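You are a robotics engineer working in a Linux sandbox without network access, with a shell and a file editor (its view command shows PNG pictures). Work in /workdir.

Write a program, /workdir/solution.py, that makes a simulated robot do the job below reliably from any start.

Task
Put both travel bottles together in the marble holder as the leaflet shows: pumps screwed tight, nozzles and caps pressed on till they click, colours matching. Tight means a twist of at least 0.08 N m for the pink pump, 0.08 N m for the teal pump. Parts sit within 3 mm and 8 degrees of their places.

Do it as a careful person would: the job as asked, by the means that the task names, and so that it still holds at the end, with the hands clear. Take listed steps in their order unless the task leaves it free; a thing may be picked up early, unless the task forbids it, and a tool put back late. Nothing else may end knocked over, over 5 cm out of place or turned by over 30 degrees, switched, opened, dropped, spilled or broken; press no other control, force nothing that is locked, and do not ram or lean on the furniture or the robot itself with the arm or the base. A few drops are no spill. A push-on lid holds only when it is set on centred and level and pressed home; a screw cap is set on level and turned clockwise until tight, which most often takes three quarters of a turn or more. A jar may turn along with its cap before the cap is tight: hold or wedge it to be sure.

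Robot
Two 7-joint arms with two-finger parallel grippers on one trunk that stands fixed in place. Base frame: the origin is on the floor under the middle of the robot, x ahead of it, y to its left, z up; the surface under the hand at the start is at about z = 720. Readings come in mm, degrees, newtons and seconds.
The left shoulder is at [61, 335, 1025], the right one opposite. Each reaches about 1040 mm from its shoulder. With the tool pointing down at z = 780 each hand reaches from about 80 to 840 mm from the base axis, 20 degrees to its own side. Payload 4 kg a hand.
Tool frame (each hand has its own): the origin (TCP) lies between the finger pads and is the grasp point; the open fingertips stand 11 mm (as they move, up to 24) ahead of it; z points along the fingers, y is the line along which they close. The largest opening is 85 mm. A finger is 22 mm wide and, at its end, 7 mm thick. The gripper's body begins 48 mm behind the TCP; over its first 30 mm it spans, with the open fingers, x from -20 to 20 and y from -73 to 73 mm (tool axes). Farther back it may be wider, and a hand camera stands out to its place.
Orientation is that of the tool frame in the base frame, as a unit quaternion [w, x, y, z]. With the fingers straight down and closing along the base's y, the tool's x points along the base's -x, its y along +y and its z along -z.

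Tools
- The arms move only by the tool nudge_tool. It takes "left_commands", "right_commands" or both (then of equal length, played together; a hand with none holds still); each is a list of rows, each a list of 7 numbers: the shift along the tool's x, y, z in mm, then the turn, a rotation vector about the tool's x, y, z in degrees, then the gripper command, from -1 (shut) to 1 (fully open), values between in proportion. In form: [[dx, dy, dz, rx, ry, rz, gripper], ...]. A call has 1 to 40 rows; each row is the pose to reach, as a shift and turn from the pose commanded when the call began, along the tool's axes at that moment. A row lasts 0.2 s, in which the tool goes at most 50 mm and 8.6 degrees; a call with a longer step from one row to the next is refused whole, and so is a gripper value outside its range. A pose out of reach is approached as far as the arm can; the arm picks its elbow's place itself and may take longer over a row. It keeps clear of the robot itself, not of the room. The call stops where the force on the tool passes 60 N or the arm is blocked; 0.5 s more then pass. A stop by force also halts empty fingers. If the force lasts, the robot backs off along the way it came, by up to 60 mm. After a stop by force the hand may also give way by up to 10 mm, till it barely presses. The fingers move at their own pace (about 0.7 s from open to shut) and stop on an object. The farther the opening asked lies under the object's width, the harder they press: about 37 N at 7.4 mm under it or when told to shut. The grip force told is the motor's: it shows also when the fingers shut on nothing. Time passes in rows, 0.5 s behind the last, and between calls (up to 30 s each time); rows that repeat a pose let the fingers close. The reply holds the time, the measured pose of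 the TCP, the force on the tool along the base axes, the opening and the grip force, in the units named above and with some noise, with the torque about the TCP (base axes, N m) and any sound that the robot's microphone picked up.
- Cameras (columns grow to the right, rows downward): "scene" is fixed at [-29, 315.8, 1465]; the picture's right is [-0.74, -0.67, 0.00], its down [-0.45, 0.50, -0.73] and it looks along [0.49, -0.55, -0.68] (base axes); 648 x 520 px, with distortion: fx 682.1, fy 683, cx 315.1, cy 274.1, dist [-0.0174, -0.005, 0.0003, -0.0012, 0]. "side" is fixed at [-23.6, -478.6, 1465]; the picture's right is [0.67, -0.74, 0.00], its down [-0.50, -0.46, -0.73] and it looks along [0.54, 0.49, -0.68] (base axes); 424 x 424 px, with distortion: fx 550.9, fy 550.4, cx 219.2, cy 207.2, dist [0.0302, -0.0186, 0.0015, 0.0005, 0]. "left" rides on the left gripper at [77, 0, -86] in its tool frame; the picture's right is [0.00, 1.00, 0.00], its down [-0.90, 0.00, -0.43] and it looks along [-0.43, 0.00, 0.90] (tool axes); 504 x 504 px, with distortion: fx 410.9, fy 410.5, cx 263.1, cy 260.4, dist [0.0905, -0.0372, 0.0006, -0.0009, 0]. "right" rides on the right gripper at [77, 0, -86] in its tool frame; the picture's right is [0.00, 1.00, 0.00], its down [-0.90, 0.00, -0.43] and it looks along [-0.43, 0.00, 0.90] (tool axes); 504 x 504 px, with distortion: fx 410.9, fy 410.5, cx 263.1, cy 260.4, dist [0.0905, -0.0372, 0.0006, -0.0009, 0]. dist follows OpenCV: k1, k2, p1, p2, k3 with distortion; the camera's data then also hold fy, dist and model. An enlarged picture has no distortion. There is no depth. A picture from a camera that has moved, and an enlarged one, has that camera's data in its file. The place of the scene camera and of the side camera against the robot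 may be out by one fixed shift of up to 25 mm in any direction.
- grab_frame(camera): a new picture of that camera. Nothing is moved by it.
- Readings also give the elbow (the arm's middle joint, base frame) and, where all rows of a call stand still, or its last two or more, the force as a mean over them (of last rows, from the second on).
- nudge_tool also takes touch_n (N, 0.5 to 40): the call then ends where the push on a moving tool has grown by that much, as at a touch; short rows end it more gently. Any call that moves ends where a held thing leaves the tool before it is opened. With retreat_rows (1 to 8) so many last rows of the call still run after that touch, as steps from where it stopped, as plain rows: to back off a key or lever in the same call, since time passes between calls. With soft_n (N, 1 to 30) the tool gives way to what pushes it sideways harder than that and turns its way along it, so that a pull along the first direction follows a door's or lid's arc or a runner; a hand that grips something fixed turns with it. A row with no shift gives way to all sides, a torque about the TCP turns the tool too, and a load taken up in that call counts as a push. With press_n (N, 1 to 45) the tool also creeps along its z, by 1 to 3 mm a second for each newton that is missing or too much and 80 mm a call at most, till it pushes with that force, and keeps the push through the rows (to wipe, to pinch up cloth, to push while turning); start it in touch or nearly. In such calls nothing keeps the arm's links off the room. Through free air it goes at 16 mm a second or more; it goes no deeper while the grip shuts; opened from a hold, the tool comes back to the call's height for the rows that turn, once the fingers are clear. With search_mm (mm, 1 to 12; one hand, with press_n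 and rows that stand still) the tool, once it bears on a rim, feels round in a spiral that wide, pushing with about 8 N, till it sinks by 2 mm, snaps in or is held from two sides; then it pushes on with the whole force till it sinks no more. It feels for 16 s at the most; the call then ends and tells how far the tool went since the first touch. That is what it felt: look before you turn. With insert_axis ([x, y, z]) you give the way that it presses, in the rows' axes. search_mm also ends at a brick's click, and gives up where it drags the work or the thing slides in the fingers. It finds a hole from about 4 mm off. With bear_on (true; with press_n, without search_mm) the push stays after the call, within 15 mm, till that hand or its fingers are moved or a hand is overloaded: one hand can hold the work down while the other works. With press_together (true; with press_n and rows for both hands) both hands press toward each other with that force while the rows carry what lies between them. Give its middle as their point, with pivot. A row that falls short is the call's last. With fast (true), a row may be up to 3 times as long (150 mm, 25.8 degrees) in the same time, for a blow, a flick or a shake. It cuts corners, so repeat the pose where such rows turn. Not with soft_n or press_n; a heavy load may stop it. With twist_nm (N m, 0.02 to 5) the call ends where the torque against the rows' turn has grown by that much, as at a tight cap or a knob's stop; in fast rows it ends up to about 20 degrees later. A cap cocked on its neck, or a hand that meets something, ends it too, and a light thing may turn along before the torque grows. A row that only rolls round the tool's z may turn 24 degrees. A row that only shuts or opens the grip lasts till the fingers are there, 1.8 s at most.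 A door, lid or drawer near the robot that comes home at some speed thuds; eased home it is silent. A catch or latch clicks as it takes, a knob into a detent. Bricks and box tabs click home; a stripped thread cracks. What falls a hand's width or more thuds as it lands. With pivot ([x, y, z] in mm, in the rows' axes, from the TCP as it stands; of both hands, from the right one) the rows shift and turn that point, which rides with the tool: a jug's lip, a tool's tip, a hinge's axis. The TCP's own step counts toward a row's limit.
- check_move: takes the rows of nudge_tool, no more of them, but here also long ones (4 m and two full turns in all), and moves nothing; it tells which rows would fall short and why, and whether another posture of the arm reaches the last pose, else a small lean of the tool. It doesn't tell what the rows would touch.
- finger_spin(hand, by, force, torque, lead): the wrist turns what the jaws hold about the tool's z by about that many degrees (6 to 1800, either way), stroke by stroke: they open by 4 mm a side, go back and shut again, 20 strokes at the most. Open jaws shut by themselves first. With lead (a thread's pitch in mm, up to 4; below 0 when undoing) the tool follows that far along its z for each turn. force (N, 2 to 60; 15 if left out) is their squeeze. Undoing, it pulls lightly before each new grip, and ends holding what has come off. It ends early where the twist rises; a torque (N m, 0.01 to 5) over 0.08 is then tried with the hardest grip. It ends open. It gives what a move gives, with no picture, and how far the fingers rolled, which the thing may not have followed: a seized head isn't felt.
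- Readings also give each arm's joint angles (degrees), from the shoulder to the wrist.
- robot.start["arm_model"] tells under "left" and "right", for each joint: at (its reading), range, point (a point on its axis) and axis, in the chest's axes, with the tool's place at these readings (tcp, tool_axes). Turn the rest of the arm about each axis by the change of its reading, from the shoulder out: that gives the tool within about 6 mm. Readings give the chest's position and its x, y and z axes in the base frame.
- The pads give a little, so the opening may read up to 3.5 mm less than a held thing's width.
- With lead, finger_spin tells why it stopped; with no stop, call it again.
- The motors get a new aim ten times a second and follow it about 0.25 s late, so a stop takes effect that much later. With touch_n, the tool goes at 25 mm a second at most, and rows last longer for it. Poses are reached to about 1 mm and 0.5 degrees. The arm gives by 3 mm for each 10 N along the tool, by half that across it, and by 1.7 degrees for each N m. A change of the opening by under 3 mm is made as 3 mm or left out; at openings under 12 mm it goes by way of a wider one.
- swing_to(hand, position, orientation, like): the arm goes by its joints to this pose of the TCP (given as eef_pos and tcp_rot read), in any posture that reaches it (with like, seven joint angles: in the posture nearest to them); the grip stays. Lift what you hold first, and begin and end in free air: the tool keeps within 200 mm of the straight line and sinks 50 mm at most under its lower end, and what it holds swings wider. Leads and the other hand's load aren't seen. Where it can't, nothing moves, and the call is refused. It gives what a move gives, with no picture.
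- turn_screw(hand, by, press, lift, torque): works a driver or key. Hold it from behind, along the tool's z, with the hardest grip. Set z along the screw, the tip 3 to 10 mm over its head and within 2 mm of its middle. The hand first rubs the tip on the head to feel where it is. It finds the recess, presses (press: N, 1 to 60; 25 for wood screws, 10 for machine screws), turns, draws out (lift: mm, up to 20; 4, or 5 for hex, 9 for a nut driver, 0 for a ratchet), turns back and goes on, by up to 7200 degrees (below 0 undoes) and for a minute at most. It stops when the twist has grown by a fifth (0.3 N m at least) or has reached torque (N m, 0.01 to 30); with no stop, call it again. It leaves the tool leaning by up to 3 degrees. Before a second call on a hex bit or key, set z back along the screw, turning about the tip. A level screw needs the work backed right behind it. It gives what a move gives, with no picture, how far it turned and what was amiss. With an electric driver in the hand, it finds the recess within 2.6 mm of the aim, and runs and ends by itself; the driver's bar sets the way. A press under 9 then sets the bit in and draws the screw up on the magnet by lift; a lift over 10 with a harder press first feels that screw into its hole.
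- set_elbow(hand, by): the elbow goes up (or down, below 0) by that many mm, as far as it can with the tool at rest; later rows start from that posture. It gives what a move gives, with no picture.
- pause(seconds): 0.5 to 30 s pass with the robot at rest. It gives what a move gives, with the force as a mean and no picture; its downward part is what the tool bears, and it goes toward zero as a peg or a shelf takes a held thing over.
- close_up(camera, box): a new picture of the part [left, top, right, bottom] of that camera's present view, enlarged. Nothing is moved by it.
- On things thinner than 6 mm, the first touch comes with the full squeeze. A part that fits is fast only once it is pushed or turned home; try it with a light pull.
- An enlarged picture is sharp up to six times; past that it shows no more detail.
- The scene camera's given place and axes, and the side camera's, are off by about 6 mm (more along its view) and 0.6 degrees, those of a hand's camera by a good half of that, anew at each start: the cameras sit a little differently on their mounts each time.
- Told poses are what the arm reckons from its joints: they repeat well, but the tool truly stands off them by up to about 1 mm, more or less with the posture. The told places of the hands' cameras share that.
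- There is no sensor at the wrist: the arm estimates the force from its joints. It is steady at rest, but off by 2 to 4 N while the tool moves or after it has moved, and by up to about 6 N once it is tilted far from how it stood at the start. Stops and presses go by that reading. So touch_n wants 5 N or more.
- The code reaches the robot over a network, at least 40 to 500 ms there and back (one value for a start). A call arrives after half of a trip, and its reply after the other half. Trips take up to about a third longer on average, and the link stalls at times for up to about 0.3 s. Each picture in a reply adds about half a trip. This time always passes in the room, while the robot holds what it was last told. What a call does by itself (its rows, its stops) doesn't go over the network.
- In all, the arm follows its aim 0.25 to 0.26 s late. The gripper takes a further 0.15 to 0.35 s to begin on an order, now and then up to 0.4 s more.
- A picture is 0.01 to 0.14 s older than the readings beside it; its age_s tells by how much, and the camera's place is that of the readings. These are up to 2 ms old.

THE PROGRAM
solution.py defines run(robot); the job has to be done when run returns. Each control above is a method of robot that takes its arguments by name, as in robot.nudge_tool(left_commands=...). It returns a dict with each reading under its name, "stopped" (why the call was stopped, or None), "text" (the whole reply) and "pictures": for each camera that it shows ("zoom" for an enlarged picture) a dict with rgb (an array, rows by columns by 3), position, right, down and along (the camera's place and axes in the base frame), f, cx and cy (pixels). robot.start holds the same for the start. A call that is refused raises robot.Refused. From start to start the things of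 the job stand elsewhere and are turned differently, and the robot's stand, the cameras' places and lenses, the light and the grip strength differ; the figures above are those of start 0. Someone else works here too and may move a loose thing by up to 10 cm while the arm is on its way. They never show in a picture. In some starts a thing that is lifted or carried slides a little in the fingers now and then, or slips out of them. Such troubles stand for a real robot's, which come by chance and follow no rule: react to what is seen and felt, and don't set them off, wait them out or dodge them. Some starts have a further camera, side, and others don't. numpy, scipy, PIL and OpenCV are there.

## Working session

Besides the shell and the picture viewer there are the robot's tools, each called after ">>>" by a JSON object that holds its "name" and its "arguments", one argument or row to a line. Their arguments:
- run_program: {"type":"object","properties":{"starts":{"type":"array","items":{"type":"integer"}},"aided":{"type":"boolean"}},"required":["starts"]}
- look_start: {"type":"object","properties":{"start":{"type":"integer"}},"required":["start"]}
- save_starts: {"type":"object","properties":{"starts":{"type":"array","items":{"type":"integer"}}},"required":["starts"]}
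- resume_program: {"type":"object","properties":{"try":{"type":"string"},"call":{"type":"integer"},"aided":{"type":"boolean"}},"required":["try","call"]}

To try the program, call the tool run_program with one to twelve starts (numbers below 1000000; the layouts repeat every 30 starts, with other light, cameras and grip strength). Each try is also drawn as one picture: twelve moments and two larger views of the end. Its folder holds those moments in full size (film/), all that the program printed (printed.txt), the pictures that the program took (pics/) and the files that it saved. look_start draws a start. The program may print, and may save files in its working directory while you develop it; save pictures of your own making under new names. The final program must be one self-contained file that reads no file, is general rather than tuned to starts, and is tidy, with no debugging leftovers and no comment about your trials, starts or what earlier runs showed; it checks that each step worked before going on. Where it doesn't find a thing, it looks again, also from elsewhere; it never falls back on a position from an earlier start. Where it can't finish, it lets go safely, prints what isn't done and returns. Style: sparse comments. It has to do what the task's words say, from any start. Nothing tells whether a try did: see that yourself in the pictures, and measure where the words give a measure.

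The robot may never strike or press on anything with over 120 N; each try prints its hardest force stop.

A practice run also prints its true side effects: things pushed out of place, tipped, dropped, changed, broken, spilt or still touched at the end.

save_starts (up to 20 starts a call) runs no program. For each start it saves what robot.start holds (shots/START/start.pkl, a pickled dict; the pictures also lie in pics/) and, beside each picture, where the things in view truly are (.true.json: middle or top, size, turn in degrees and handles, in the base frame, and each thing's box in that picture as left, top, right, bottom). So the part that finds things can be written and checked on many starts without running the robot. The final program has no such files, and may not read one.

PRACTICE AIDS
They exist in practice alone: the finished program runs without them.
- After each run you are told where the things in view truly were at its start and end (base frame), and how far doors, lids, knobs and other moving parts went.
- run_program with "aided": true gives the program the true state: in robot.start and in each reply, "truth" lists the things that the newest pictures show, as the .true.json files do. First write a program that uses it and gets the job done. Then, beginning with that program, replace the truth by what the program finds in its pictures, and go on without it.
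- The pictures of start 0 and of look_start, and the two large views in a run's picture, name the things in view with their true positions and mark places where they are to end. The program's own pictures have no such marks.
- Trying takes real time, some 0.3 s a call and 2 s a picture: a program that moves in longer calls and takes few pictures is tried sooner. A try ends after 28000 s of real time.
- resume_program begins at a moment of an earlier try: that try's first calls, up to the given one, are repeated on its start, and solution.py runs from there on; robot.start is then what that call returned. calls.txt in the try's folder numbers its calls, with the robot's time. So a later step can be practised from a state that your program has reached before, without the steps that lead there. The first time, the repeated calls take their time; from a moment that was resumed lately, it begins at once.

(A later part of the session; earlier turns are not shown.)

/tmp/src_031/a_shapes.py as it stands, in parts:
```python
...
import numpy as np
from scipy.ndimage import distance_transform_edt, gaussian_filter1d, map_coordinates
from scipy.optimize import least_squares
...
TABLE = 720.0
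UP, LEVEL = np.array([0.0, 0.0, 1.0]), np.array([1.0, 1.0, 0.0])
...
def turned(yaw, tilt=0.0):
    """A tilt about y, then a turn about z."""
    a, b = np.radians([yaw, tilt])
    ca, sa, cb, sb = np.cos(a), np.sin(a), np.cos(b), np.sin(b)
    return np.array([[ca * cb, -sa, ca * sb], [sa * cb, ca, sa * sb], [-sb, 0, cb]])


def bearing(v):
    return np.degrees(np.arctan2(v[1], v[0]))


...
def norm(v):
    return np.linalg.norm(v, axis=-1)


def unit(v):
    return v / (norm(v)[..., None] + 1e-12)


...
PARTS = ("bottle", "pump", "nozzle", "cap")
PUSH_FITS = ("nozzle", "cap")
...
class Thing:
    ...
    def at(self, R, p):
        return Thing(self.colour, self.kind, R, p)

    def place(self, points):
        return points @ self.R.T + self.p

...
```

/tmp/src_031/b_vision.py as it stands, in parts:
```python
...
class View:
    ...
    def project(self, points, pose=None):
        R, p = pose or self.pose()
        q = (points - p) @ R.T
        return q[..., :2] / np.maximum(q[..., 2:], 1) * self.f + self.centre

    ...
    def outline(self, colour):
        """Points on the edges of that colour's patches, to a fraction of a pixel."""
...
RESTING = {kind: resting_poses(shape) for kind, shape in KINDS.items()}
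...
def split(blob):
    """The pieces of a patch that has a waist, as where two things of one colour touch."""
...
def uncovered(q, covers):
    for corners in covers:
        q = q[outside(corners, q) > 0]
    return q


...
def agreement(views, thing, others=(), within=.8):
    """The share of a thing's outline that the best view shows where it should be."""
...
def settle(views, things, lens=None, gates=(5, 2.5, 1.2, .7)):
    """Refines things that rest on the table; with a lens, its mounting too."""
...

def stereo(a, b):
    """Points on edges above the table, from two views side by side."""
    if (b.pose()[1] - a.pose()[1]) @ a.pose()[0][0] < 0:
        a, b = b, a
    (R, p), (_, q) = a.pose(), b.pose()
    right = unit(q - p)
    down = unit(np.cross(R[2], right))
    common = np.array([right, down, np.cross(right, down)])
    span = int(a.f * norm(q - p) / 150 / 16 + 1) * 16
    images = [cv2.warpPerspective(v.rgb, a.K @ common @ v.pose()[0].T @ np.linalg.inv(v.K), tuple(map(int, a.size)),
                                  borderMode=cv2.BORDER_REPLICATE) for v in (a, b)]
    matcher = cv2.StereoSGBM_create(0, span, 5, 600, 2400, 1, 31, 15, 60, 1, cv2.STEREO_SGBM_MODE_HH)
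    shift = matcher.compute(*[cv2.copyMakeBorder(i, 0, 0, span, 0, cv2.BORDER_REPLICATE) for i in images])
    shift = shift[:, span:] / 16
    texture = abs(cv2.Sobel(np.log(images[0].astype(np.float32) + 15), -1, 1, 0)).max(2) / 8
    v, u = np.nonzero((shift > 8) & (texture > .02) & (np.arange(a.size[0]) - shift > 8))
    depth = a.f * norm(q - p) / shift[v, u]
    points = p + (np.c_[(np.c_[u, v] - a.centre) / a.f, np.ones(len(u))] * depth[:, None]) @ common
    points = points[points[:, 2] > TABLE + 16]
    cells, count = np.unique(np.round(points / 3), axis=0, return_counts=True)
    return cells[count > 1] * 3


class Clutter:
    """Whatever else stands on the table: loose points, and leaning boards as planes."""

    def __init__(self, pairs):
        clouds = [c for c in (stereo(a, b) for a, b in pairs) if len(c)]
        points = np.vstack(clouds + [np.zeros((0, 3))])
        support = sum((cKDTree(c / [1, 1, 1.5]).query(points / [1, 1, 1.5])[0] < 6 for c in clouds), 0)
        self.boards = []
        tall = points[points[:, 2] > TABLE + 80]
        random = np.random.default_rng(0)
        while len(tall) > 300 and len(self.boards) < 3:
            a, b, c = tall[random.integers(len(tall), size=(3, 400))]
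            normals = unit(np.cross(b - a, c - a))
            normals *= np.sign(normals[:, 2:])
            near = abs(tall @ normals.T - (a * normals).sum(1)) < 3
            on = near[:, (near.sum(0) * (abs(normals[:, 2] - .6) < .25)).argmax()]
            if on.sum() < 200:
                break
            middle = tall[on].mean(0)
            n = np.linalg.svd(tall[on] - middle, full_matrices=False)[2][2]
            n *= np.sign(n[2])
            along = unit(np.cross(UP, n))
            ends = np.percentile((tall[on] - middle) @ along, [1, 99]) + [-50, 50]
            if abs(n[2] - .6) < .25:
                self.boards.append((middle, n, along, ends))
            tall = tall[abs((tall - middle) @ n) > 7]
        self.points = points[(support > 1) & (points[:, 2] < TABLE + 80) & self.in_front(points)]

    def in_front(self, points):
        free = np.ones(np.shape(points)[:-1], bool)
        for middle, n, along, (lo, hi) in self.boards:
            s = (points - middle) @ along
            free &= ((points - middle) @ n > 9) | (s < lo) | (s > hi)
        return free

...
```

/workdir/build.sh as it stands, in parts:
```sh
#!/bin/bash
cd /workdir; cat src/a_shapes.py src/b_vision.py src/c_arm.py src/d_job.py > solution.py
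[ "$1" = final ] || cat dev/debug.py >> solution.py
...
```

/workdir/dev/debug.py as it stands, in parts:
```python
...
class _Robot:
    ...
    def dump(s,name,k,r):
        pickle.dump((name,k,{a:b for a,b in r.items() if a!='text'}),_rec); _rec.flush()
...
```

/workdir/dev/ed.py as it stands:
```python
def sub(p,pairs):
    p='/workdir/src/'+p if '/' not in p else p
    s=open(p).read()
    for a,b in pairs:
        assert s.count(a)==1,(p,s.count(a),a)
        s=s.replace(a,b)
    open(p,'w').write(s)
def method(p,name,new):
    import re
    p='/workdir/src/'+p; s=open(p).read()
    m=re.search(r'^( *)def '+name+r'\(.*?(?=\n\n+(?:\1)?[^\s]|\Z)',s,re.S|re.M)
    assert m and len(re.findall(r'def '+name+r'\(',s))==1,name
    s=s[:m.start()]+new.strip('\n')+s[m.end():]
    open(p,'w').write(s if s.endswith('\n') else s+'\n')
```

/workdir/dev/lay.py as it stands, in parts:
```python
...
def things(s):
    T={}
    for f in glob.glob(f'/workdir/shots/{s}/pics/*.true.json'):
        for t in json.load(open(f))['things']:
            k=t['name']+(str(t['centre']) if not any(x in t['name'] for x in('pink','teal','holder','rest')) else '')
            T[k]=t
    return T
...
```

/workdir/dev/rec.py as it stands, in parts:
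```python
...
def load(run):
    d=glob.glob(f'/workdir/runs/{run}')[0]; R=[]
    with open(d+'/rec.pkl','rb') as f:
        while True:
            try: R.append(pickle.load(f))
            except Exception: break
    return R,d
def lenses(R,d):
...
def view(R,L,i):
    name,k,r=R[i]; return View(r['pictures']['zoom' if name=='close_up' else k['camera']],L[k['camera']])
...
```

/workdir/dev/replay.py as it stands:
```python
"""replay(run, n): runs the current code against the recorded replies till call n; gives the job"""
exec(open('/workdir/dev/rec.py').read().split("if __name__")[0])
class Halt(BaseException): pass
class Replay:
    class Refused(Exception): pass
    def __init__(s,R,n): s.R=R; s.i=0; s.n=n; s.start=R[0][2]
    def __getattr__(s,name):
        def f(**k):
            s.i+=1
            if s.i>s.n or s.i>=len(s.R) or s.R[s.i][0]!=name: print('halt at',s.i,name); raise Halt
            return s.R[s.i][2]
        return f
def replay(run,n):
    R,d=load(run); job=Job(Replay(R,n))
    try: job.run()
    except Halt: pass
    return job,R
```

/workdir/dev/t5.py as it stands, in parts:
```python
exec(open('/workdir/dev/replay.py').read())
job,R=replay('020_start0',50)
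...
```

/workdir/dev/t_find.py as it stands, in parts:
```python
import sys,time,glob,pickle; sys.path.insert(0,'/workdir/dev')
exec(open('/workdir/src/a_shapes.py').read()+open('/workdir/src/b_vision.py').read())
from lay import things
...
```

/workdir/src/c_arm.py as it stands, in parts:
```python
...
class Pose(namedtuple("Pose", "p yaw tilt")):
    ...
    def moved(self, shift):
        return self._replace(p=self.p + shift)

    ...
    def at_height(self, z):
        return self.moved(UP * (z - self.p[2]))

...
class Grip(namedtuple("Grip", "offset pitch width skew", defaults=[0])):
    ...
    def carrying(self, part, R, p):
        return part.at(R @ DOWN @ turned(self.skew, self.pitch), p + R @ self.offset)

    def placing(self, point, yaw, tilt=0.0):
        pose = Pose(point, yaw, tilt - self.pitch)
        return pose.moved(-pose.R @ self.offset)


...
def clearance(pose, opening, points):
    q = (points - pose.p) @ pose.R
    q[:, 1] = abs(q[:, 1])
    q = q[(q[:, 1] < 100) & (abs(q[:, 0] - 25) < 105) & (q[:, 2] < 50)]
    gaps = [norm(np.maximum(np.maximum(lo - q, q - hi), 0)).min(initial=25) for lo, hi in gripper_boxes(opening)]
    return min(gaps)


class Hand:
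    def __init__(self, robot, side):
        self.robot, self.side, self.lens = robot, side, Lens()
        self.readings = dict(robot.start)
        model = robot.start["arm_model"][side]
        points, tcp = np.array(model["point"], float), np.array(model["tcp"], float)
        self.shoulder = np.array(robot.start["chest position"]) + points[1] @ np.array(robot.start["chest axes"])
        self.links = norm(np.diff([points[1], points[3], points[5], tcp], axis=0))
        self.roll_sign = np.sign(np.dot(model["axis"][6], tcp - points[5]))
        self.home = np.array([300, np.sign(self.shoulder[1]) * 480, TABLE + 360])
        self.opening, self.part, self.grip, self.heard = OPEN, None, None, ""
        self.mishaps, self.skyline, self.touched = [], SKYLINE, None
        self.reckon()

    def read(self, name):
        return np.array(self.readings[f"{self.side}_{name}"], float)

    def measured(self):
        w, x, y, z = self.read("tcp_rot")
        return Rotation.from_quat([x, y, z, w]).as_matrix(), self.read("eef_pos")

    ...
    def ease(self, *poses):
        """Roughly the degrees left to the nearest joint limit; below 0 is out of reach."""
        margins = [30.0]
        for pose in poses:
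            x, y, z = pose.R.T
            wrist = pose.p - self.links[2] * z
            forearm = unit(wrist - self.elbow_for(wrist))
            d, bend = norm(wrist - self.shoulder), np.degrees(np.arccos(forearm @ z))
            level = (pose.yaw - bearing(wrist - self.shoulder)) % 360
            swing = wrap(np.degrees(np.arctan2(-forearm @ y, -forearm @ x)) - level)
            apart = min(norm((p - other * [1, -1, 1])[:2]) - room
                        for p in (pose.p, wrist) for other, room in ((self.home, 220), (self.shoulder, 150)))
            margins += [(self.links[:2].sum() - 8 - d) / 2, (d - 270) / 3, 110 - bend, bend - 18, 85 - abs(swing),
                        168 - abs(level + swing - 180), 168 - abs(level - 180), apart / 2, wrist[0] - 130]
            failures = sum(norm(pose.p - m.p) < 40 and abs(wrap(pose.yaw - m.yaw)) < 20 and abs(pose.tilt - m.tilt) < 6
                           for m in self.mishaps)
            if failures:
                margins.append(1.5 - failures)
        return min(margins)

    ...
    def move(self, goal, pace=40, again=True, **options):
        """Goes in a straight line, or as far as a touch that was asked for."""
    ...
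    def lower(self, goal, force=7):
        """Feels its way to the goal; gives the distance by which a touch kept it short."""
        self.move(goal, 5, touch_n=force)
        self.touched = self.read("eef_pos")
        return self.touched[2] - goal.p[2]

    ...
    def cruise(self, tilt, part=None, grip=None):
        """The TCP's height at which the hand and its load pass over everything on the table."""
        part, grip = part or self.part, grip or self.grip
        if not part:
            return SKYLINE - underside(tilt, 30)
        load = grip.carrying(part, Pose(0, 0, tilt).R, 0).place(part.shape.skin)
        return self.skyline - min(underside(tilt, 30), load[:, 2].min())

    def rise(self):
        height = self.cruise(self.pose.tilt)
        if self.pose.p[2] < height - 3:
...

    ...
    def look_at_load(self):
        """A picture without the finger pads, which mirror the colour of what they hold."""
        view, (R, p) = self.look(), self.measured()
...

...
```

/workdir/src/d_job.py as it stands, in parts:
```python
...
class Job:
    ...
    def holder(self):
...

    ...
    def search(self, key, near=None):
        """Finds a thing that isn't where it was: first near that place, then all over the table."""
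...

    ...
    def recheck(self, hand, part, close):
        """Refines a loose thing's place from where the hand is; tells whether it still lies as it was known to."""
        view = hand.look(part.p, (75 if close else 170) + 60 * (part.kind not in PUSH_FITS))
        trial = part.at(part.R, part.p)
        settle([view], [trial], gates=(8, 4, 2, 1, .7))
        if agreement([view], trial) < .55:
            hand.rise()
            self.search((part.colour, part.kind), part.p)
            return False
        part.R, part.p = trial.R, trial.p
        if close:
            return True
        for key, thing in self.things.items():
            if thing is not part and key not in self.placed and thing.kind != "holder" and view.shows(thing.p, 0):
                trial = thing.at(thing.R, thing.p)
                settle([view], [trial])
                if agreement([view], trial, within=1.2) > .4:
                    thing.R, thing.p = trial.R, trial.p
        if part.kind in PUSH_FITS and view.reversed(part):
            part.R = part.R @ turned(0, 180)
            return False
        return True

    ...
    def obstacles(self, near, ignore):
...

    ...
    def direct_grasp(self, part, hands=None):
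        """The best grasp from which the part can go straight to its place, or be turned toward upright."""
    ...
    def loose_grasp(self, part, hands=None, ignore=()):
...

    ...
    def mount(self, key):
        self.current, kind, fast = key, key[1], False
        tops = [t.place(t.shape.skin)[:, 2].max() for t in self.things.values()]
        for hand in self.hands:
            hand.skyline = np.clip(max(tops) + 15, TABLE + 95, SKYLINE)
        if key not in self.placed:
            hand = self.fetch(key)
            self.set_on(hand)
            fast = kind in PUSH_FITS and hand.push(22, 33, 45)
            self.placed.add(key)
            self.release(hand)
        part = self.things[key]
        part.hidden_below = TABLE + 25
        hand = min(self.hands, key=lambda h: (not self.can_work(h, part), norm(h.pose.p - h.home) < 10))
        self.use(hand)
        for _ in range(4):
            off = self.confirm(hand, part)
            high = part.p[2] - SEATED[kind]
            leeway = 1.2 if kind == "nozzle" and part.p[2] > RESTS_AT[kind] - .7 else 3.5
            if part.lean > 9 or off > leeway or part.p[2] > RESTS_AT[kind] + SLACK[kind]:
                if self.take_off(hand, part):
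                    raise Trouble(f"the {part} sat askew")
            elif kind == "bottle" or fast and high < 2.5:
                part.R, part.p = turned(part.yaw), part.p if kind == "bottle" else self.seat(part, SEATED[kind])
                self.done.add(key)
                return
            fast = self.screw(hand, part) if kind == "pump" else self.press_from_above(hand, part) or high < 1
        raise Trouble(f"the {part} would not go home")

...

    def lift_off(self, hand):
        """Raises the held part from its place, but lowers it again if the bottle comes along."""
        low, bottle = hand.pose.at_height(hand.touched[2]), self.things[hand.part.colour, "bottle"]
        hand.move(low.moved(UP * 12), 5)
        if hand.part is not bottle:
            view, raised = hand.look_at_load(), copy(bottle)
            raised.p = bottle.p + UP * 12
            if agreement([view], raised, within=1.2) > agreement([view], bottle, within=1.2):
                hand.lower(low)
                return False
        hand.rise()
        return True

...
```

View /workdir/dev/a.png

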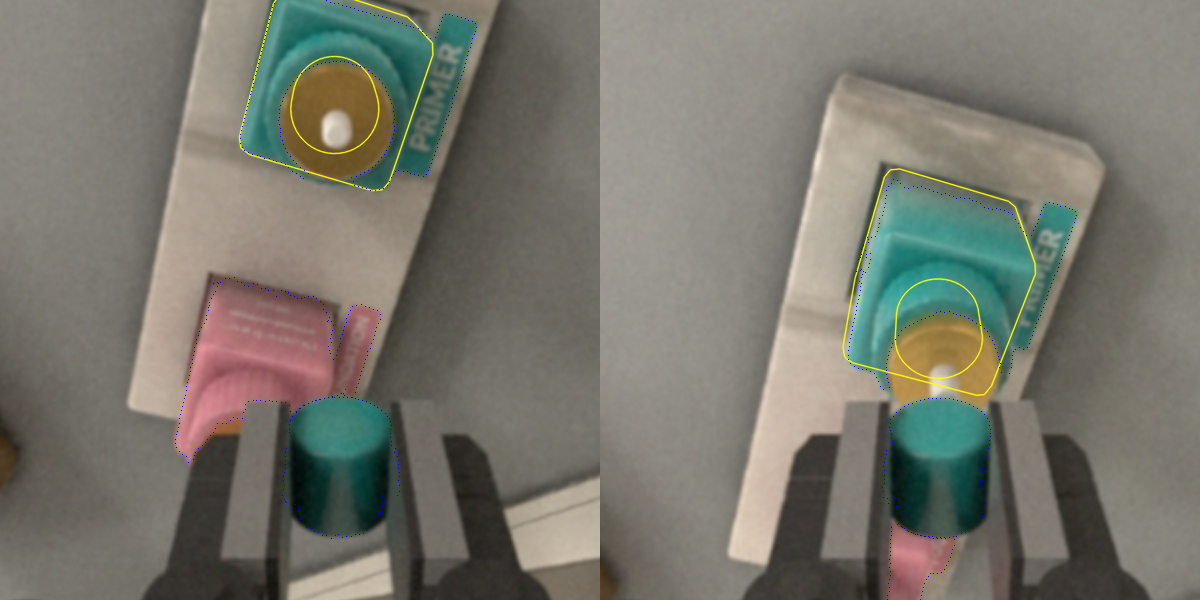

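```bash
cd /workdir; grep -n -B3 "no way" runs/032_start67/log.txt | head -5 | cut -c1-200;  grep -n -B3 "no way" runs/032_start59/log.txt | head -5 | cut -c1-200; cat dev/scen3.py; cat > /tmp/t.py <<'E'
exec(open('/workdir/dev/replay.py').read())
import sys
job,R=replay(sys.argv[1],int(sys.argv[2]))
p=job.things[tuple(sys.argv[3].split(','))]; print(p.p,p.yaw,p.lean)
print([(np.round(m),np.round(n,2),np.round(e)) for m,n,a,e in job.clutter.boards])
pts=job.obstacles(p.p,(p,))
for h in job.hands:
    for w in (usual_ways,odd_ways):
        for yaw,tilt,grip in w(p):
            pose=grip.placing(p.p,yaw,tilt+grip.pitch)
            print(h.side,w.__name__,round(yaw),tilt,np.round(grip.offset),round(h.ease(pose),1),round(h.ease(pose.at_height(h.cruise(tilt,p,grip))),1),round(clearance(pose,grip.width+8,pts),1))
E
python /tmp/t.py 032_start59 118 pink,bottle | tail -45 | grep -v "^left"; python dev/rec.py 032_start59 92 96 101
```

```text
716-   . #469  r  1040.8 [440.0, 185.2, 776.3] F [0.7, 0.8, -0.5] Mz -0.25 w 36.8 J [46, 61, -18, 58, 18, 63, -63] 
717-   . #470  r  1042.5 [439.4, 184.6, 865.3] F [-0.4, 0.7, -0.4] Mz -0.16 w 36.8 J [46, 56, -19, 54, 16, 73, -62] 
718- make_room <teal nozzle [279.5, 278.3, 727.5] y0 l0.0>
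719:  !! there is no way to take the teal nozzle
720-recover
154-   . #116  r  215.6 [510.3, -92.6, 771.7] F [0.6, 1.2, 1.7] Mz -0.18 w 37.2 J [60, 55, 22, 89, 21, 50, -121] 
155-   . #117  r  217.4 [510.2, -92.3, 867.6] F [1.0, 0.0, 1.9] Mz -0.11 w 37.2 J [59, 45, 21, 87, 23, 60, -116] 
156- make_room <pink bottle [675.0, -228.5, 737.0] y50 l90.0>
157:  !! there is no way to take the pink bottle
158-recover

_wi=Job.work_in; _seen=set()
def _work_in(self,hand,pose):
    r=_wi(self,hand,pose); k=str(hand.part)
    if r and k not in _seen and hand.part.kind!='bottle':
        _seen.add(k); L('TEST engaged',k)
        if self.lift_off(hand):
            hand.move(pose.at_height(hand.pose.p[2])); hand.move(pose.moved(UP*(FIRST_CONTACT[hand.part.kind]-RESTS_AT[hand.part.kind]+7))); return _wi(self,hand,pose)
    return r
Job.work_in=_work_in
_re=Job.release
def _release(self,hand):
    if hand.part.kind in PUSH_FITS and (hand.part.colour,hand.part.kind) in self.placed and 'snap' in hand.heard:
        L('TEST snapped',hand.part); hand.touched=hand.read('eef_pos'); self.lift_off(hand)
    _re(self,hand)
Job.release=_release
[(array([ 786., -111.,  859.]), array([-0.86, -0.  ,  0.5 ]), array([-269.,  257.])), (array([ 750., -361.,  864.]), array([-0.86,  0.08,  0.5 ]), array([-521.,   97.]))]
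right usual_ways 50 45 [ 0.  0. 17.] -43.8 -43.2 0.0
right usual_ways 50 35 [ 0.  0. 17.] -24.1 -25.7 0.0
right usual_ways 50 55 [ 0.  0. 17.] -61.8 -58.8 0.0
right usual_ways 50 20 [ 0.  0. 17.] 7.8 3.4 0.0
right usual_ways 50 0 [ 0.  0. 17.] 27.8 27.8 0.0
right usual_ways 50 -20 [ 0.  0. 17.] 12.7 23.1 0.0
right usual_ways 230 0 [ 0.  0. 17.] 30.0 30.0 0.0
right usual_ways 230 20 [ 0.  0. 17.] 12.7 23.1 0.0
right usual_ways 230 35 [ 0.  0. 17.] 10.5 15.1 0.0
right usual_ways 230 -20 [ 0.  0. 17.] 7.8 3.4 0.0
right odd_ways 50 0 [ 0.  0. 17.] 27.8 27.8 0.0
right odd_ways 50 0 [-22.   0.  17.] 29.2 29.2 0.0
right odd_ways 50 0 [22.  0. 17.] 26.6 26.6 0.0
right odd_ways 230 0 [ 0.  0. 17.] 30.0 30.0 0.0
right odd_ways 230 0 [-22.   0.  17.] 30.0 30.0 0.0
right odd_ways 230 0 [22.  0. 17.] 30.0 30.0 0.0
right odd_ways -40 0 [ 0. -6. 10.] 30.0 30.0 0.0
right odd_ways -40 0 [-7. -6. 10.] 30.0 30.0 0.0
right odd_ways -40 0 [ 7. -6. 10.] 30.0 30.0 0.0
right odd_ways 140 0 [ 0.  6. 10.] 30.0 30.0 0.0
right odd_ways 140 0 [-7.  6. 10.] 30.0 30.0 0.0
right odd_ways 140 0 [ 7.  6. 10.] 30.0 30.0 0.0
```

View /workdir/dev/a.png

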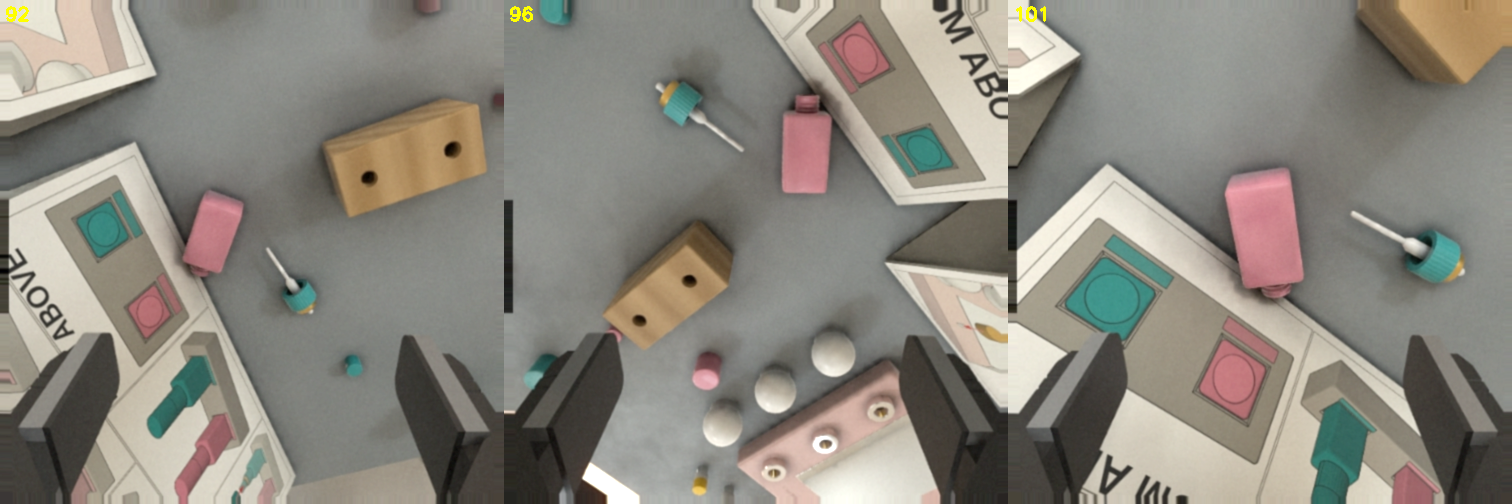

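```bash
cd /workdir; cat > /tmp/t.py <<'E'
exec(open('/workdir/dev/replay.py').read())
import sys,pickle
_st=stereo; CL=[]
def stereo(a,b):
    c=_st(a,b); CL.append(c); return c
class Stop(BaseException): pass
_C=Clutter
def Clutter(pairs):
    c=_C(pairs); c0.append(c); raise Halt
for run in sys.argv[1:]:
    CL.clear(); c0=[]
    job,R=replay(run,60)
    pickle.dump(list(CL),open(f'/tmp/cl_{run}.pkl','wb'))
    pts=np.vstack(CL); tall=pts[pts[:,2]>TABLE+80]
    print(run,len(tall))
    for m,n,a,e in c0[0].boards:
        on=abs((tall-m)@n)<3; s=(tall[on]-m)@a
        print(' ',np.round(m),np.round(n,2),np.round(e),np.histogram(s,np.arange(-500,501,25))[0].tolist())
        tall=tall[abs((tall-m)@n)>7]
E
python /tmp/t.py 032_start59 032_start39 032_start60 032_start63 032_start64 032_start67 032_start72 032_start73 032_start74 032_start75 032_start76 032_start77 031_start59 031_start31 031_start32 031_start35 031_start36 031_start38 031_start40 031_start41 031_start49 031_start52 031_start54 2>&1 | tr -d ',' | sed 's/\( 0\)\{3,\}/ ../g'; grep -h -A8 '"leaflet"' shots/29/pics/000_scene.true.json | tr -d ' \n' | cut -c1-500
```

```text
032_start59 5062
  [ 786. -111.  859.] [-0.86 -0.    0.5 ] [-269.  257.] [0 .. 503 202 174 138 193 28 118 106 163 161 173 255 394 233 187 301 198 177 2 ..]
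  [ 750. -361.  864.] [-0.86  0.08  0.5 ] [-521.   97.] [0 6 .. 3 145 195 54 2 ..]
032_start39 7528
  [752.  47. 872.] [-0.87 -0.02  0.5 ] [-259.  266.] [0 .. 138 193 118 181 364 362 372 243 232 222 127 142 107 147 173 201 250 325 .. 1 ..]
  [ 703. -276.  863.] [-0.87  0.    0.5 ] [-125.  173.] [0 .. 31 965 249 235 88 355 447 118 174 21 2 1 ..]
032_start60 5791
  [763. -77. 866.] [-0.87 -0.    0.5 ] [-268.  249.] [0 .. 3 541 174 151 180 256 168 153 78 163 167 215 303 308 331 246 371 305 21 ..]
  [ 751. -335.  863.] [-0.87  0.    0.5 ] [-251.  144.] [0 .. 1 2 .. 7 6 0 5 7 4 1 226 300 150 113 47 77 1 ..]
032_start63 6558
  [764.  41. 866.] [-0.87 -0.03  0.5 ] [-270.  257.] [0 .. 176 122 136 194 357 333 250 230 254 166 154 129 203 130 164 237 250 191 ..]
  [ 753. -273.  865.] [-0.87 -0.    0.5 ] [-137.  185.] [0 .. 1 .. 2 2 2 0 0 24 606 266 236 61 288 204 196 61 43 8 3 ..]
032_start64 6703
  [747. -79. 873.] [-0.86  0.05  0.5 ] [-278.  251.] [0 .. 161 526 267 191 180 265 117 75 67 176 165 172 277 314 280 238 394 548 82 ..]
  [ 695. -333.  854.] [-0.86  0.01  0.5 ] [-91. 143.] [0 .. 1 269 450 112 63 42 86 6 ..]
032_start67 7133
  [749.  23. 874.] [-0.87  0.04  0.49] [-267.  258.] [0 .. 290 138 167 230 506 241 296 167 216 106 114 108 160 182 212 337 319 284 ..]
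  [ 754. -269.  866.] [-0.87 -0.01  0.49] [-120.  183.] [0 .. 1 .. 6 650 358 251 78 280 221 212 79 41 4 5 ..]
032_start72 5844
  [767. -60. 861.] [-0.87 -0.04  0.5 ] [-261.  257.] [0 .. 336 388 230 205 261 155 198 76 143 137 177 258 389 264 254 326 193 258 12 ..]
  [ 747. -328.  862.] [-0.87  0.    0.5 ] [-480.  166.] [0 2 10 4 .. 267 299 119 76 52 91 23 ..]
032_start73 6318
  [ 733. -141.  871.] [-0.87 -0.04  0.5 ] [-289.  231.] [0 .. 6 497 201 94 88 180 45 139 165 355 306 288 426 510 341 305 390 328 188 ..]
  [ 749. -339.  864.] [-0.87 -0.04  0.5 ] [-450.  119.] [0 0 3 3 5 1 2 0 8 0 12 8 .. 2 .. 11 272 157 35 3 ..]
032_start74 5615
  [760.   8. 860.] [-0.87 -0.03  0.5 ] [-250.  272.] [0 .. 31 329 210 158 236 389 278 148 104 136 56 116 120 155 151 106 215 426 8 1 ..]
  [ 755. -293.  867.] [-0.87 -0.01  0.5 ] [-503.  192.] [3 12 16 7 0 2 1 1 .. 2 .. 9 490 231 151 22 108 123 136 36 ..]
032_start75 5752
  [792.  11. 854.] [-0.86 -0.01  0.5 ] [-252.  271.] [0 .. 62 317 210 156 229 411 255 155 126 195 67 124 72 99 123 125 214 479 2 1 ..]
  [ 754. -307.  867.] [-0.87  0.02  0.5 ] [-117.  185.] [0 .. 333 371 144 35 67 162 175 21 38 ..]
  [ 780. -205.  871.] [-0.87  0.07  0.49] [-443.  232.] [0 0 0 1 27 19 16 1 .. 3 8 33 72 52 24 6 ..]
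032_start76 6514
  [785.  93. 857.] [-0.86 -0.    0.51] [-257.  260.] [0 .. 48 71 71 118 274 165 301 264 355 206 160 155 186 89 84 95 93 199 6 ..]
  [ 753. -256.  868.] [-0.87  0.    0.5 ] [-165.  229.] [0 .. 64 608 233 172 69 357 473 159 207 40 111 30 38 ..]
032_start77 6048
  [789. -27. 856.] [-0.87  0.    0.5 ] [-269.  257.] [0 .. 395 239 213 255 341 145 166 121 196 148 104 167 279 212 172 291 411 254 ..]
  [ 754. -304.  867.] [-0.87 -0.    0.49] [-96. 187.] [0 .. 1 689 151 61 18 130 101 51 35 ..]
031_start59 5110
  [ 787. -112.  861.] [-0.86 -0.    0.51] [-270.  256.] [0 .. 2 504 219 163 121 194 50 95 95 204 152 196 312 390 207 199 276 184 171 1 ..]
  [ 752. -354.  865.] [-0.86  0.09  0.51] [-517.  105.] [0 11 .. 69 247 68 6 2 ..]
031_start31 3292
  [ 834. -261.  833.] [-0.86  0.01  0.52] [-161.  227.] [0 .. 1 176 170 96 60 134 165 191 92 88 20 54 62 21 ..]
  [861. 104. 819.] [-0.86 -0.03  0.52] [-244.  289.] [0 .. 102 85 70 116 134 59 131 0 86 68 93 40 63 95 25 35 81 51 0 0 5 ..]
031_start32 5534
  [ 767. -139.  863.] [-0.86  0.03  0.5 ] [-277.  247.] [0 .. 155 388 257 115 152 218 193 139 138 310 337 324 432 403 360 189 274 385 10 2 8 2 ..]
  [ 757. -324.  868.] [-0.86  0.1   0.5 ] [-473.  134.] [0 0 1 21 .. 168 42 6 ..]
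031_start35 7408
  [735. -71. 872.] [-0.86  0.03  0.5 ] [-276.  246.] [0 .. 98 657 275 205 228 348 190 133 41 193 195 293 299 460 405 323 375 655 15 ..]
  [ 699. -332.  853.] [-0.87 -0.    0.5 ] [-94. 162.] [0 .. 313 478 151 48 56 102 28 ..]
031_start36 4376
  [826. -57. 835.] [-0.86 -0.03  0.5 ] [-296.  425.] [0 .. 2 343 196 161 195 287 85 118 30 168 68 76 95 215 111 123 178 371 52 100 13 12 11 93 106 15 32 ..]
031_start38 6761
  [731. -88. 866.] [-0.86 -0.11  0.51] [-277.  285.] [0 .. 125 686 367 163 180 156 54 33 0 1 16 25 127 257 307 258 374 411 214 145 ..]
  [ 745. -252.  863.] [-0.86 -0.04  0.51] [-310.  227.] [0 .. 4 0 47 52 68 27 2 .. 3 1 40 109 37 87 11 ..]
031_start40 6904
  [741. -80. 873.] [-0.87  0.05  0.49] [-282.  246.] [0 .. 224 513 177 184 183 235 124 57 34 181 203 276 354 465 404 363 367 336 31 ..]
  [ 749. -337.  860.] [-0.87 -0.    0.5 ] [-104.  142.] [0 .. 1 0 0 8 .. 262 221 100 78 65 49 3 ..]
031_start41 6096
  [791. -26. 853.] [-0.86 -0.05  0.51] [-274.  251.] [0 .. 20 399 187 161 164 368 199 96 124 122 39 63 138 242 226 186 309 507 77 6 ..]
  [ 757. -310.  870.] [-0.87 -0.    0.5 ] [-105.  172.] [0 .. 211 466 231 64 60 202 170 11 16 ..]
031_start49 4956
  [805. -75. 846.] [-0.86 -0.1   0.5 ] [-261.  257.] [0 .. 299 333 182 166 177 90 93 68 83 75 106 212 322 225 245 246 226 139 ..]
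  [ 798. -339.  849.] [-0.87  0.    0.5 ] [-89. 155.] [0 .. 317 249 113 46 113 51 20 ..]
031_start52 5160
  [818. -31. 842.] [-0.87  0.02  0.5 ] [-273.  251.] [0 .. 16 338 175 147 165 287 146 66 70 165 76 90 130 238 143 162 265 426 65 ..]
  [ 798. -316.  852.] [-0.86  0.01  0.51] [-114.  175.] [0 .. 6 1 0 314 263 113 12 118 157 148 30 10 ..]
031_start54 1215
  [812. 223. 831.] [-0.62 -0.58  0.52] [-175.  173.] [0 .. 12 30 93 122 77 195 122 131 129 37 62 6 ..]
```

```bash
cd /workdir; python -c "
import cv2,numpy as np
ims=[cv2.resize(cv2.imread(f'shots/{n}/pics/000_scene.png'),(486,390)) for n in (0,4,7,9,22,29)]
cv2.imwrite('dev/a.png',np.vstack([np.hstack(ims[:3]),np.hstack(ims[3:])]))"; python /tmp/t.py >/dev/null; grep -h "swing_to" runs/032*/log.txt | cut -c1-50,200-330 | head -5
```

```text
 . #25 swing_to l {'position': [300.0, 480.0, 10809.6, 1079.9] F [-0.7, 0.0, 1.2] Mz 0.13 w 85.2 J [-26, -4, 6, 104, 1, 80, 0] 
. #329 swing_to r {'position': [300.0, -480.0, 108, -479.3, 1079.6] F [0.8, -0.6, 0.4] Mz 0.12 w 85.2 J [-33, -4, -1, 104, 0, 80, 1] 
 . #3 swing_to r {'position': [300.0, -480.0, 1080-480.1, 1079.8] F [1.8, -2.0, 1.3] Mz 0.05 w 85.2 J [-25, -4, 6, 104, 0, 80, 0] 
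 . #24 swing_to l {'position': [300.0, 480.0, 1080479.9, 1080.0] F [-0.3, -0.9, -0.5] Mz 0.08 w 85.2 J [-29, -4, 3, 104, 0, 80, 1] 
. #64 swing_to r {'position': [300.0, -480.0, 1080 -480.3, 1080.6] F [1.3, -0.9, 1.1] Mz 0.0 w 85.2 J [-27, -4, 5, 104, 0, 80, 0] 
```

View /workdir/dev/a.png

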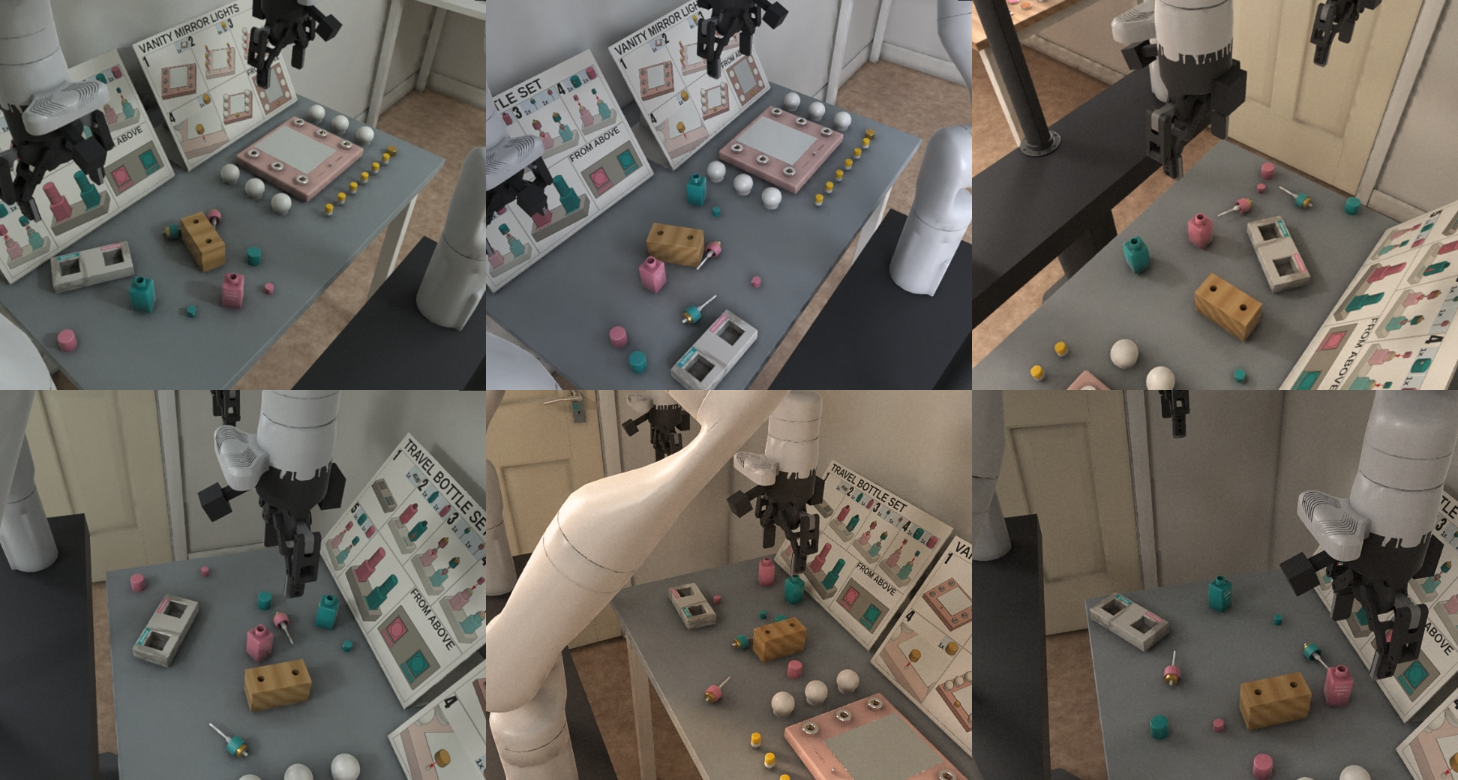

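```bash
cd /workdir; cat > /tmp/e.py <<'E'
import sys; sys.path.insert(0,'/workdir/dev')
from ed import *
sub('a_shapes.py',[("from scipy.ndimage import distance_transform_edt, gaussian_filter1d, map_coordinates",
"from scipy.ndimage import binary_dilation, distance_transform_edt, gaussian_filter1d, label, map_coordinates")])
sub('b_vision.py',[("""            on = near[:, (near.sum(0) * (abs(normals[:, 2] - .6) < .25)).argmax()]
            if on.sum() < 200:
                break
            middle = tall[on].mean(0)
            n = np.linalg.svd(tall[on] - middle, full_matrices=False)[2][2]
            n *= np.sign(n[2])
            along = unit(np.cross(UP, n))
            ends = np.percentile((tall[on] - middle) @ along, [1, 99]) + [-50, 50]
            if abs(n[2] - .6) < .25:
                self.boards.append((middle, n, along, ends))
            tall = tall[abs((tall - middle) @ n) > 7]
""","""            best = (near.sum(0) * (abs(normals[:, 2] - .6) < .25)).argmax()
            on = longest_run(tall[near[:, best]], unit(np.cross(UP, normals[best])))
            if len(on) < 150:
                break
            middle = on.mean(0)
            n = np.linalg.svd(on - middle, full_matrices=False)[2][2]
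            n *= np.sign(n[2])
            along = unit(np.cross(UP, n))
            ends = np.percentile((on - middle) @ along, [1, 99]) + [-50, 50]
            if abs(n[2] - .6) < .25:
                self.boards.append((middle, n, along, ends))
            s = (tall - middle) @ along
            tall = tall[(abs((tall - middle) @ n) > 7) | (s < ends[0]) | (s > ends[1])]
"""),
("while len(tall) > 300 and len(self.boards) < 3:","for _ in range(4):\n            if len(tall) < 150:\n                break"),
("""class Clutter:""",'''def longest_run(points, direction):
    """The largest dense stretch of the points along a direction."""
    s = points @ direction
    bins = np.int64((s - s.min(initial=np.inf)) / 25)
    dense = np.bincount(bins, minlength=1) > 12
    runs = (label(binary_dilation(dense))[0] * dense)[bins]
    return points[runs == np.bincount(runs, minlength=2)[1:].argmax() + 1]


class Clutter:'''),
("""def stereo(a, b):""",'''def other_rest(view, part):
    """A way of standing or lying that fits the part's outline clearly better than the known one, if any."""
    trials = [part.at(R, [*part.p[:2], z + part.p[2] - part.height - TABLE]) for R, z, _ in RESTING[part.kind][::2]]
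    for trial in trials:
        settle([view], [trial], gates=(8, 4, 2, 1, .7))
    best = max(trials, key=lambda t: agreement([view], t, within=.2))
    if agreement([view], best, within=.2) > max(agreement([view], part, within=.2) + .2, .6):
        return best


def carried_along(before, after, bottle, held):
    """Whether a bottle kept its place in the picture, rather than on the table, while the hand rose."""
    q = uncovered(before.outline(bottle.colour), [before.project(held.place(held.shape.skin * 1.2))])
    R, p = before.pose()
    rays = np.c_[(q - before.centre) / before.f, np.ones(len(q))] @ R
    points = p + rays * (bottle.p[2] + 20 - p[2]) / rays[:, 2:]
    near, edges = norm((points - bottle.p)[:, :2]) < 30, cKDTree(after.outline(bottle.colour))
    carried, left = [np.minimum(edges.query(x[near])[0], 6).sum() for x in (q, after.project(points))]
    return carried < left


def stereo(a, b):''')])
sub('c_arm.py',[("np.sign(self.shoulder[1]) * 480","np.sign(self.shoulder[1]) * 550"),("(self.home, 220)","(self.home, 200)")])
sub('d_job.py',[("""        if agreement([view], trial) < .55:
            hand.rise()
""","""        other = part.kind in PUSH_FITS and other_rest(view, trial)
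        if other:
            part.R, part.p = other.R, other.p
            return False
        if agreement([view], trial) < .55:
            hand.rise()
""")])
method('d_job.py','lift_off','''
    def lift_off(self, hand):
        """Raises the held part from its place, but lowers it again if the bottle comes along."""
        low, bottle = hand.pose.at_height(hand.touched[2]), self.things[hand.part.colour, "bottle"]
        before, held = hand.look_at_load(), hand.grip.carrying(hand.part, *hand.measured())
        hand.move(low.moved(UP * 13), 5)
        if hand.part is not bottle and carried_along(before, hand.look_at_load(), bottle, held):
            hand.lower(low)
            return False
        hand.rise()
        return True
''')
E
cp -r src /tmp/src_032; python /tmp/e.py; grep -n "label" src/*.py | cut -c1-140
cat > /tmp/t2.py <<'E'
exec(open('/workdir/dev/rec.py').read().split("if __name__")[0])
import glob,pickle
for f in sorted(glob.glob('/tmp/cl_*.pkl')):
    CL=pickle.load(open(f,'rb')); stereo=lambda a,b:a
    c=Clutter([(x,0) for x in CL])
    print(f[8:-4],[(round(m[0]-(m[2]-TABLE)*n[2]/np.hypot(*n[:2])),round(bearing(-n)),sorted(round(m[1]+a[1]*x) for x in e)) for m,n,a,e in c.boards],len(c.points))
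E
python /tmp/t2.py
```

```text
src/a_shapes.py:9:from scipy.ndimage import binary_dilation, distance_transform_edt, gaussian_filter1d, label, map_coordinates
src/a_shapes.py:95:    "label": Kind([block(20, 4.5, 0, 0)], None, 27.2, 0, range(0, 180, 10), ()),
src/a_shapes.py:127:            return [(c, self.place(KINDS["label"].solids[0] + POCKET[c] + LABEL)) for c in COLOURS]
src/b_vision.py:154:                for kind in ("rest",) if colour == "wood" else PARTS + ("label",):
src/b_vision.py:241:    labels = [[c for c in candidates(views, colour, "label", tolerance) if allowed(c[1].p)] for colour in COLOURS]
src/b_vision.py:243:    for a, pink in labels[0]:
src/b_vision.py:244:        for b, teal in labels[1]:
src/b_vision.py:408:    runs = (label(binary_dilation(dense))[0] * dense)[bins]
031_start31 [(766, 0, [-488, -100]), (801, 2, [-176, 347])] 14361
031_start32 [(684, -2, [-385, 138]), (666, 1, [-459, -301])] 15067
031_start35 [(647, -2, [-317, 205]), (623, 0, [-494, -237])] 9623
031_start36 [(759, 2, [-481, 239])] 13467
031_start38 [(664, 6, [-373, -87]), (625, 5, [-80, 187]), (650, 4, [-135, 46]), (668, 2, [-479, -296])] 12132
031_start40 [(654, -3, [-325, 202]), (668, 0, [-479, -247])] 15299
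031_start41 [(712, 3, [-277, 247]), (670, 0, [-452, -205])] 10783
031_start49 [(732, 6, [-331, 184]), (724, 0, [-494, -250])] 8083
031_start52 [(747, -2, [-281, 242]), (721, 0, [-487, -204])] 11370
031_start54 [(745, 43, [97, 351])] 13960
031_start59 [(704, 0, [-368, 158]), (665, -5, [-452, -298])] 11177
032_start39 [(664, 1, [-219, 305]), (621, 0, [-449, -151])] 18593
032_start59 [(704, 0, [-368, 158]), (666, -4, [-457, -300])] 11156
032_start60 [(679, 0, [-326, 191]), (668, 0, [-479, -251])] 11807
032_start63 [(680, 2, [-216, 311]), (671, 0, [-452, -145])] 15685
032_start64 [(658, -3, [-330, 198]), (617, -1, [-476, -242])] 11338
032_start67 [(662, -3, [-235, 290]), (671, 0, [-449, -151])] 16362
032_start72 [(686, 2, [-316, 200]), (665, 0, [-494, -241])] 14228
032_start73 [(647, 3, [-372, 148]), (668, -2, [-456, -281])] 11786
032_start74 [(679, 2, [-263, 258]), (670, 0, [-479, -204])] 15968
032_start75 [(714, 1, [-260, 263]), (669, -1, [-492, -190]), (687, -3, [-424, -230])] 15633
032_start76 [(705, 0, [-167, 350]), (668, 0, [-485, -94])] 18142
032_start77 [(710, 0, [-284, 242]), (670, 0, [-491, -208])] 15191
```

```bash
cd /workdir; cat > /tmp/t.py <<'E'
exec(open('/workdir/dev/replay.py').read())
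import sys
job,R=replay('032_start59',97)
for h in job.hands: h.lens.calibrated=True; h.part=h.grip=None
rng=np.random.default_rng(0)
b=job.things['pink','bottle']; b.R,b.p=turned(49,90),np.array([675.6,-227.3,737])
print('59:',job.direct_grasp(b),job.loose_grasp(b))
# random resting poses, against what can't be moved
mov=[t for t in job.things.values() if t.kind!='holder']
fixed=np.vstack([job.fixed,job.holder.place(job.holder.shape.skin)]); tree=cKDTree(fixed[fixed[:,2]<TABLE+60])
for kind in PARTS:
  t=job.things['pink',kind]
  for lying in (0,1):
    if kind=='pump' and not lying: continue
    bad=[];n=0
    while n<150:
        t.R=turned(rng.uniform(0,360),90*lying); t.p=np.array([rng.uniform(270,710),rng.uniform(-340,260),0.]); t.p[2]=TABLE+t.height
        S=t.place(t.shape.skin); dmin=tree.query(S)[0].min()
        if not 2.5<dmin<15 or not job.clutter.in_front(S+[-8,0,0]).all() or (abs((t.p-job.holder.p)@job.holder.R)<[72,34,99]).all(): continue
        n+=1
        if not job.loose_grasp(t,ignore=mov): bad.append((*np.round(t.p[:2]).astype(int).tolist(),round(t.yaw)))
    print(kind,lying,len(bad),'of',n,bad[:14])
print(job.holder.p,job.holder.yaw)
E
time python /tmp/t.py
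```

```text
halt at 3 nudge_toolTraceback (most recent call last):
  File "/tmp/t.py", line 6, in <module>
    b=job.things['pink','bottle']; b.R,b.p=turned(49,90),np.array([675.6,-227.3,737])
      ~~~~~~~~~~^^^^^^^^^^^^^^^^^
KeyError: ('pink', 'bottle')

real	0m0.572s
user	0m0.667s
sys	0m0.106s
```

```bash
cd /workdir; python - <<'E'
s=open('dev/replay.py').read()
s=s.replace("    try: job.run()","    if int(run[:3])<=32:\n        for h in job.hands: h.home[1]=np.sign(h.home[1])*480\n    try: job.run()")
s=s.replace("    return job,R","    for h in job.hands: h.home[1]=np.sign(h.home[1])*550\n    return job,R")
open('dev/replay.py','w').write(s)
E
time python /tmp/t.py
```

```text
Retrying: the pink bottle slipped out of the fingers
halt at 98 grab_frame
59: None Grasp(score=np.float64(35.48189384117029), hand=<__main__.Hand object at 0x7f0292517d90>, pose=Pose(p=array([ 661.16670136, -243.90361076,  753.76357353]), yaw=np.float64(229.0), tilt=0), opening=48, grip=Grip(offset=array([22.        ,  0.        , 16.76357353]), pitch=-90, width=34, skew=0))
bottle 0 0 of 150 []
bottle 1 0 of 150 []
pump 1 8 of 150 [(686, -21, 102), (692, -250, -101), (686, -83, 106), (652, -317, -106), (652, -328, -108), (391, 32, 110), (685, -93, 95), (687, 59, -101)]
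nozzle 0 0 of 150 []
nozzle 1 28 of 150 [(320, -54, 172), (331, 105, 177), (387, -35, 165), (385, 31, 84), (400, 7, 67), (694, -253, 96), (693, 65, -36), (333, 111, -9), (348, 84, -118), (689, -268, 92), (307, -35, -106), (388, -37, -11), (695, -285, 81), (389, 29, 173)]
cap 0 0 of 150 []
cap 1 4 of 150 [(688, -257, -140), (649, -312, 5), (685, 157, -113), (690, -153, -81)]
[326.08245902  27.98507265 747.2       ] 124.73042154116902
real	2m1.708s
user	2m1.670s
sys	0m1.650s
```

```bash
cd /workdir; cat > /tmp/t3.py <<'E'
exec(open('/workdir/dev/rec.py').read().split("if __name__")[0])
run=sys.argv[1]
R,d=load(run); L=lenses(R,d); T=open(d+'/log.txt').read().split('\n'); n=0; out=[]
for i,l in enumerate(T):
    m=re.match(r'\s*recheck \w+ <(\w+) (nozzle|cap) \[(.*?)\] y(-?\d+) l([\d.]+)> (\w+)',l)
    if not m: continue
    k=int(re.search(r'#(\d+)',T[i+1])[1]); v=view(R,L,k)
    t=Thing(m[1],m[2],turned(float(m[4]),float(m[5])),eval('['+m[3]+']')); settle([v],[t],gates=(8,4,2,1,.7))
    o=other_rest(v,t); n+=1; a=agreement([v],t,within=.2)
    if o or a<.6: out.append((k,str(t),round(t.lean),round(a,2),o and (round(o.lean),round(agreement([v],o,within=.2),2),round(norm(o.p-t.p),1))))
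print(run,n,out)
E
ls -d runs/02[67]* runs/03[12]* | xargs -n1 basename | xargs -P 4 -n1 python /tmp/t3.py 2>&1 | sed 's/np.float64//g'| grep -v "\[\]$"; nproc
```

```text
026_start2 8 [(415, 'teal nozzle', 0, (0.55), None), (419, 'teal nozzle', 0, (0.56), None)]
026_start22 10 [(248, 'pink nozzle', 0, 0.0, None)]
027_start14 10 [(241, 'pink nozzle', 0, 0.0, None)]
027_start13 8 [(224, 'pink nozzle', 0, (0.55), None)]
027_start17 10 [(322, 'pink cap', 0, 0.0, None)]
027_start18 10 [(339, 'teal nozzle', 0, 0.0, None)]
027_start21 22 [(252, 'teal nozzle', 0, (0.59), None), (256, 'teal nozzle', 0, (0.46), None)]
032_start59 6 [(186, 'teal nozzle', 0, 0.0, None)]
032_start63 10 [(277, 'teal nozzle', 0, 0.0, None)]
032_start67 12 [(281, 'teal nozzle', 90, (0.39), (0, (1.0), (0.4))), (285, 'teal nozzle', 90, (0.35), (0, (0.93), (0.6))), (298, 'teal nozzle', 90, (0.53), (0, (0.92), (0.8))), (302, 'teal nozzle', 90, (0.32), (0, (0.81), (0.4))), (316, 'teal nozzle', 0, (0.53), (90, (1.0), (0.4))), (320, 'teal nozzle', 0, (0.46), (90, (1.0), (0.8)))]
032_start75 10 [(395, 'teal cap', 0, 0.0, None)]
032_start76 10 [(277, 'teal nozzle', 0, 0.0, None)]
032_start77 10 [(252, 'teal nozzle', 0, 0.0, None)]
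2
```

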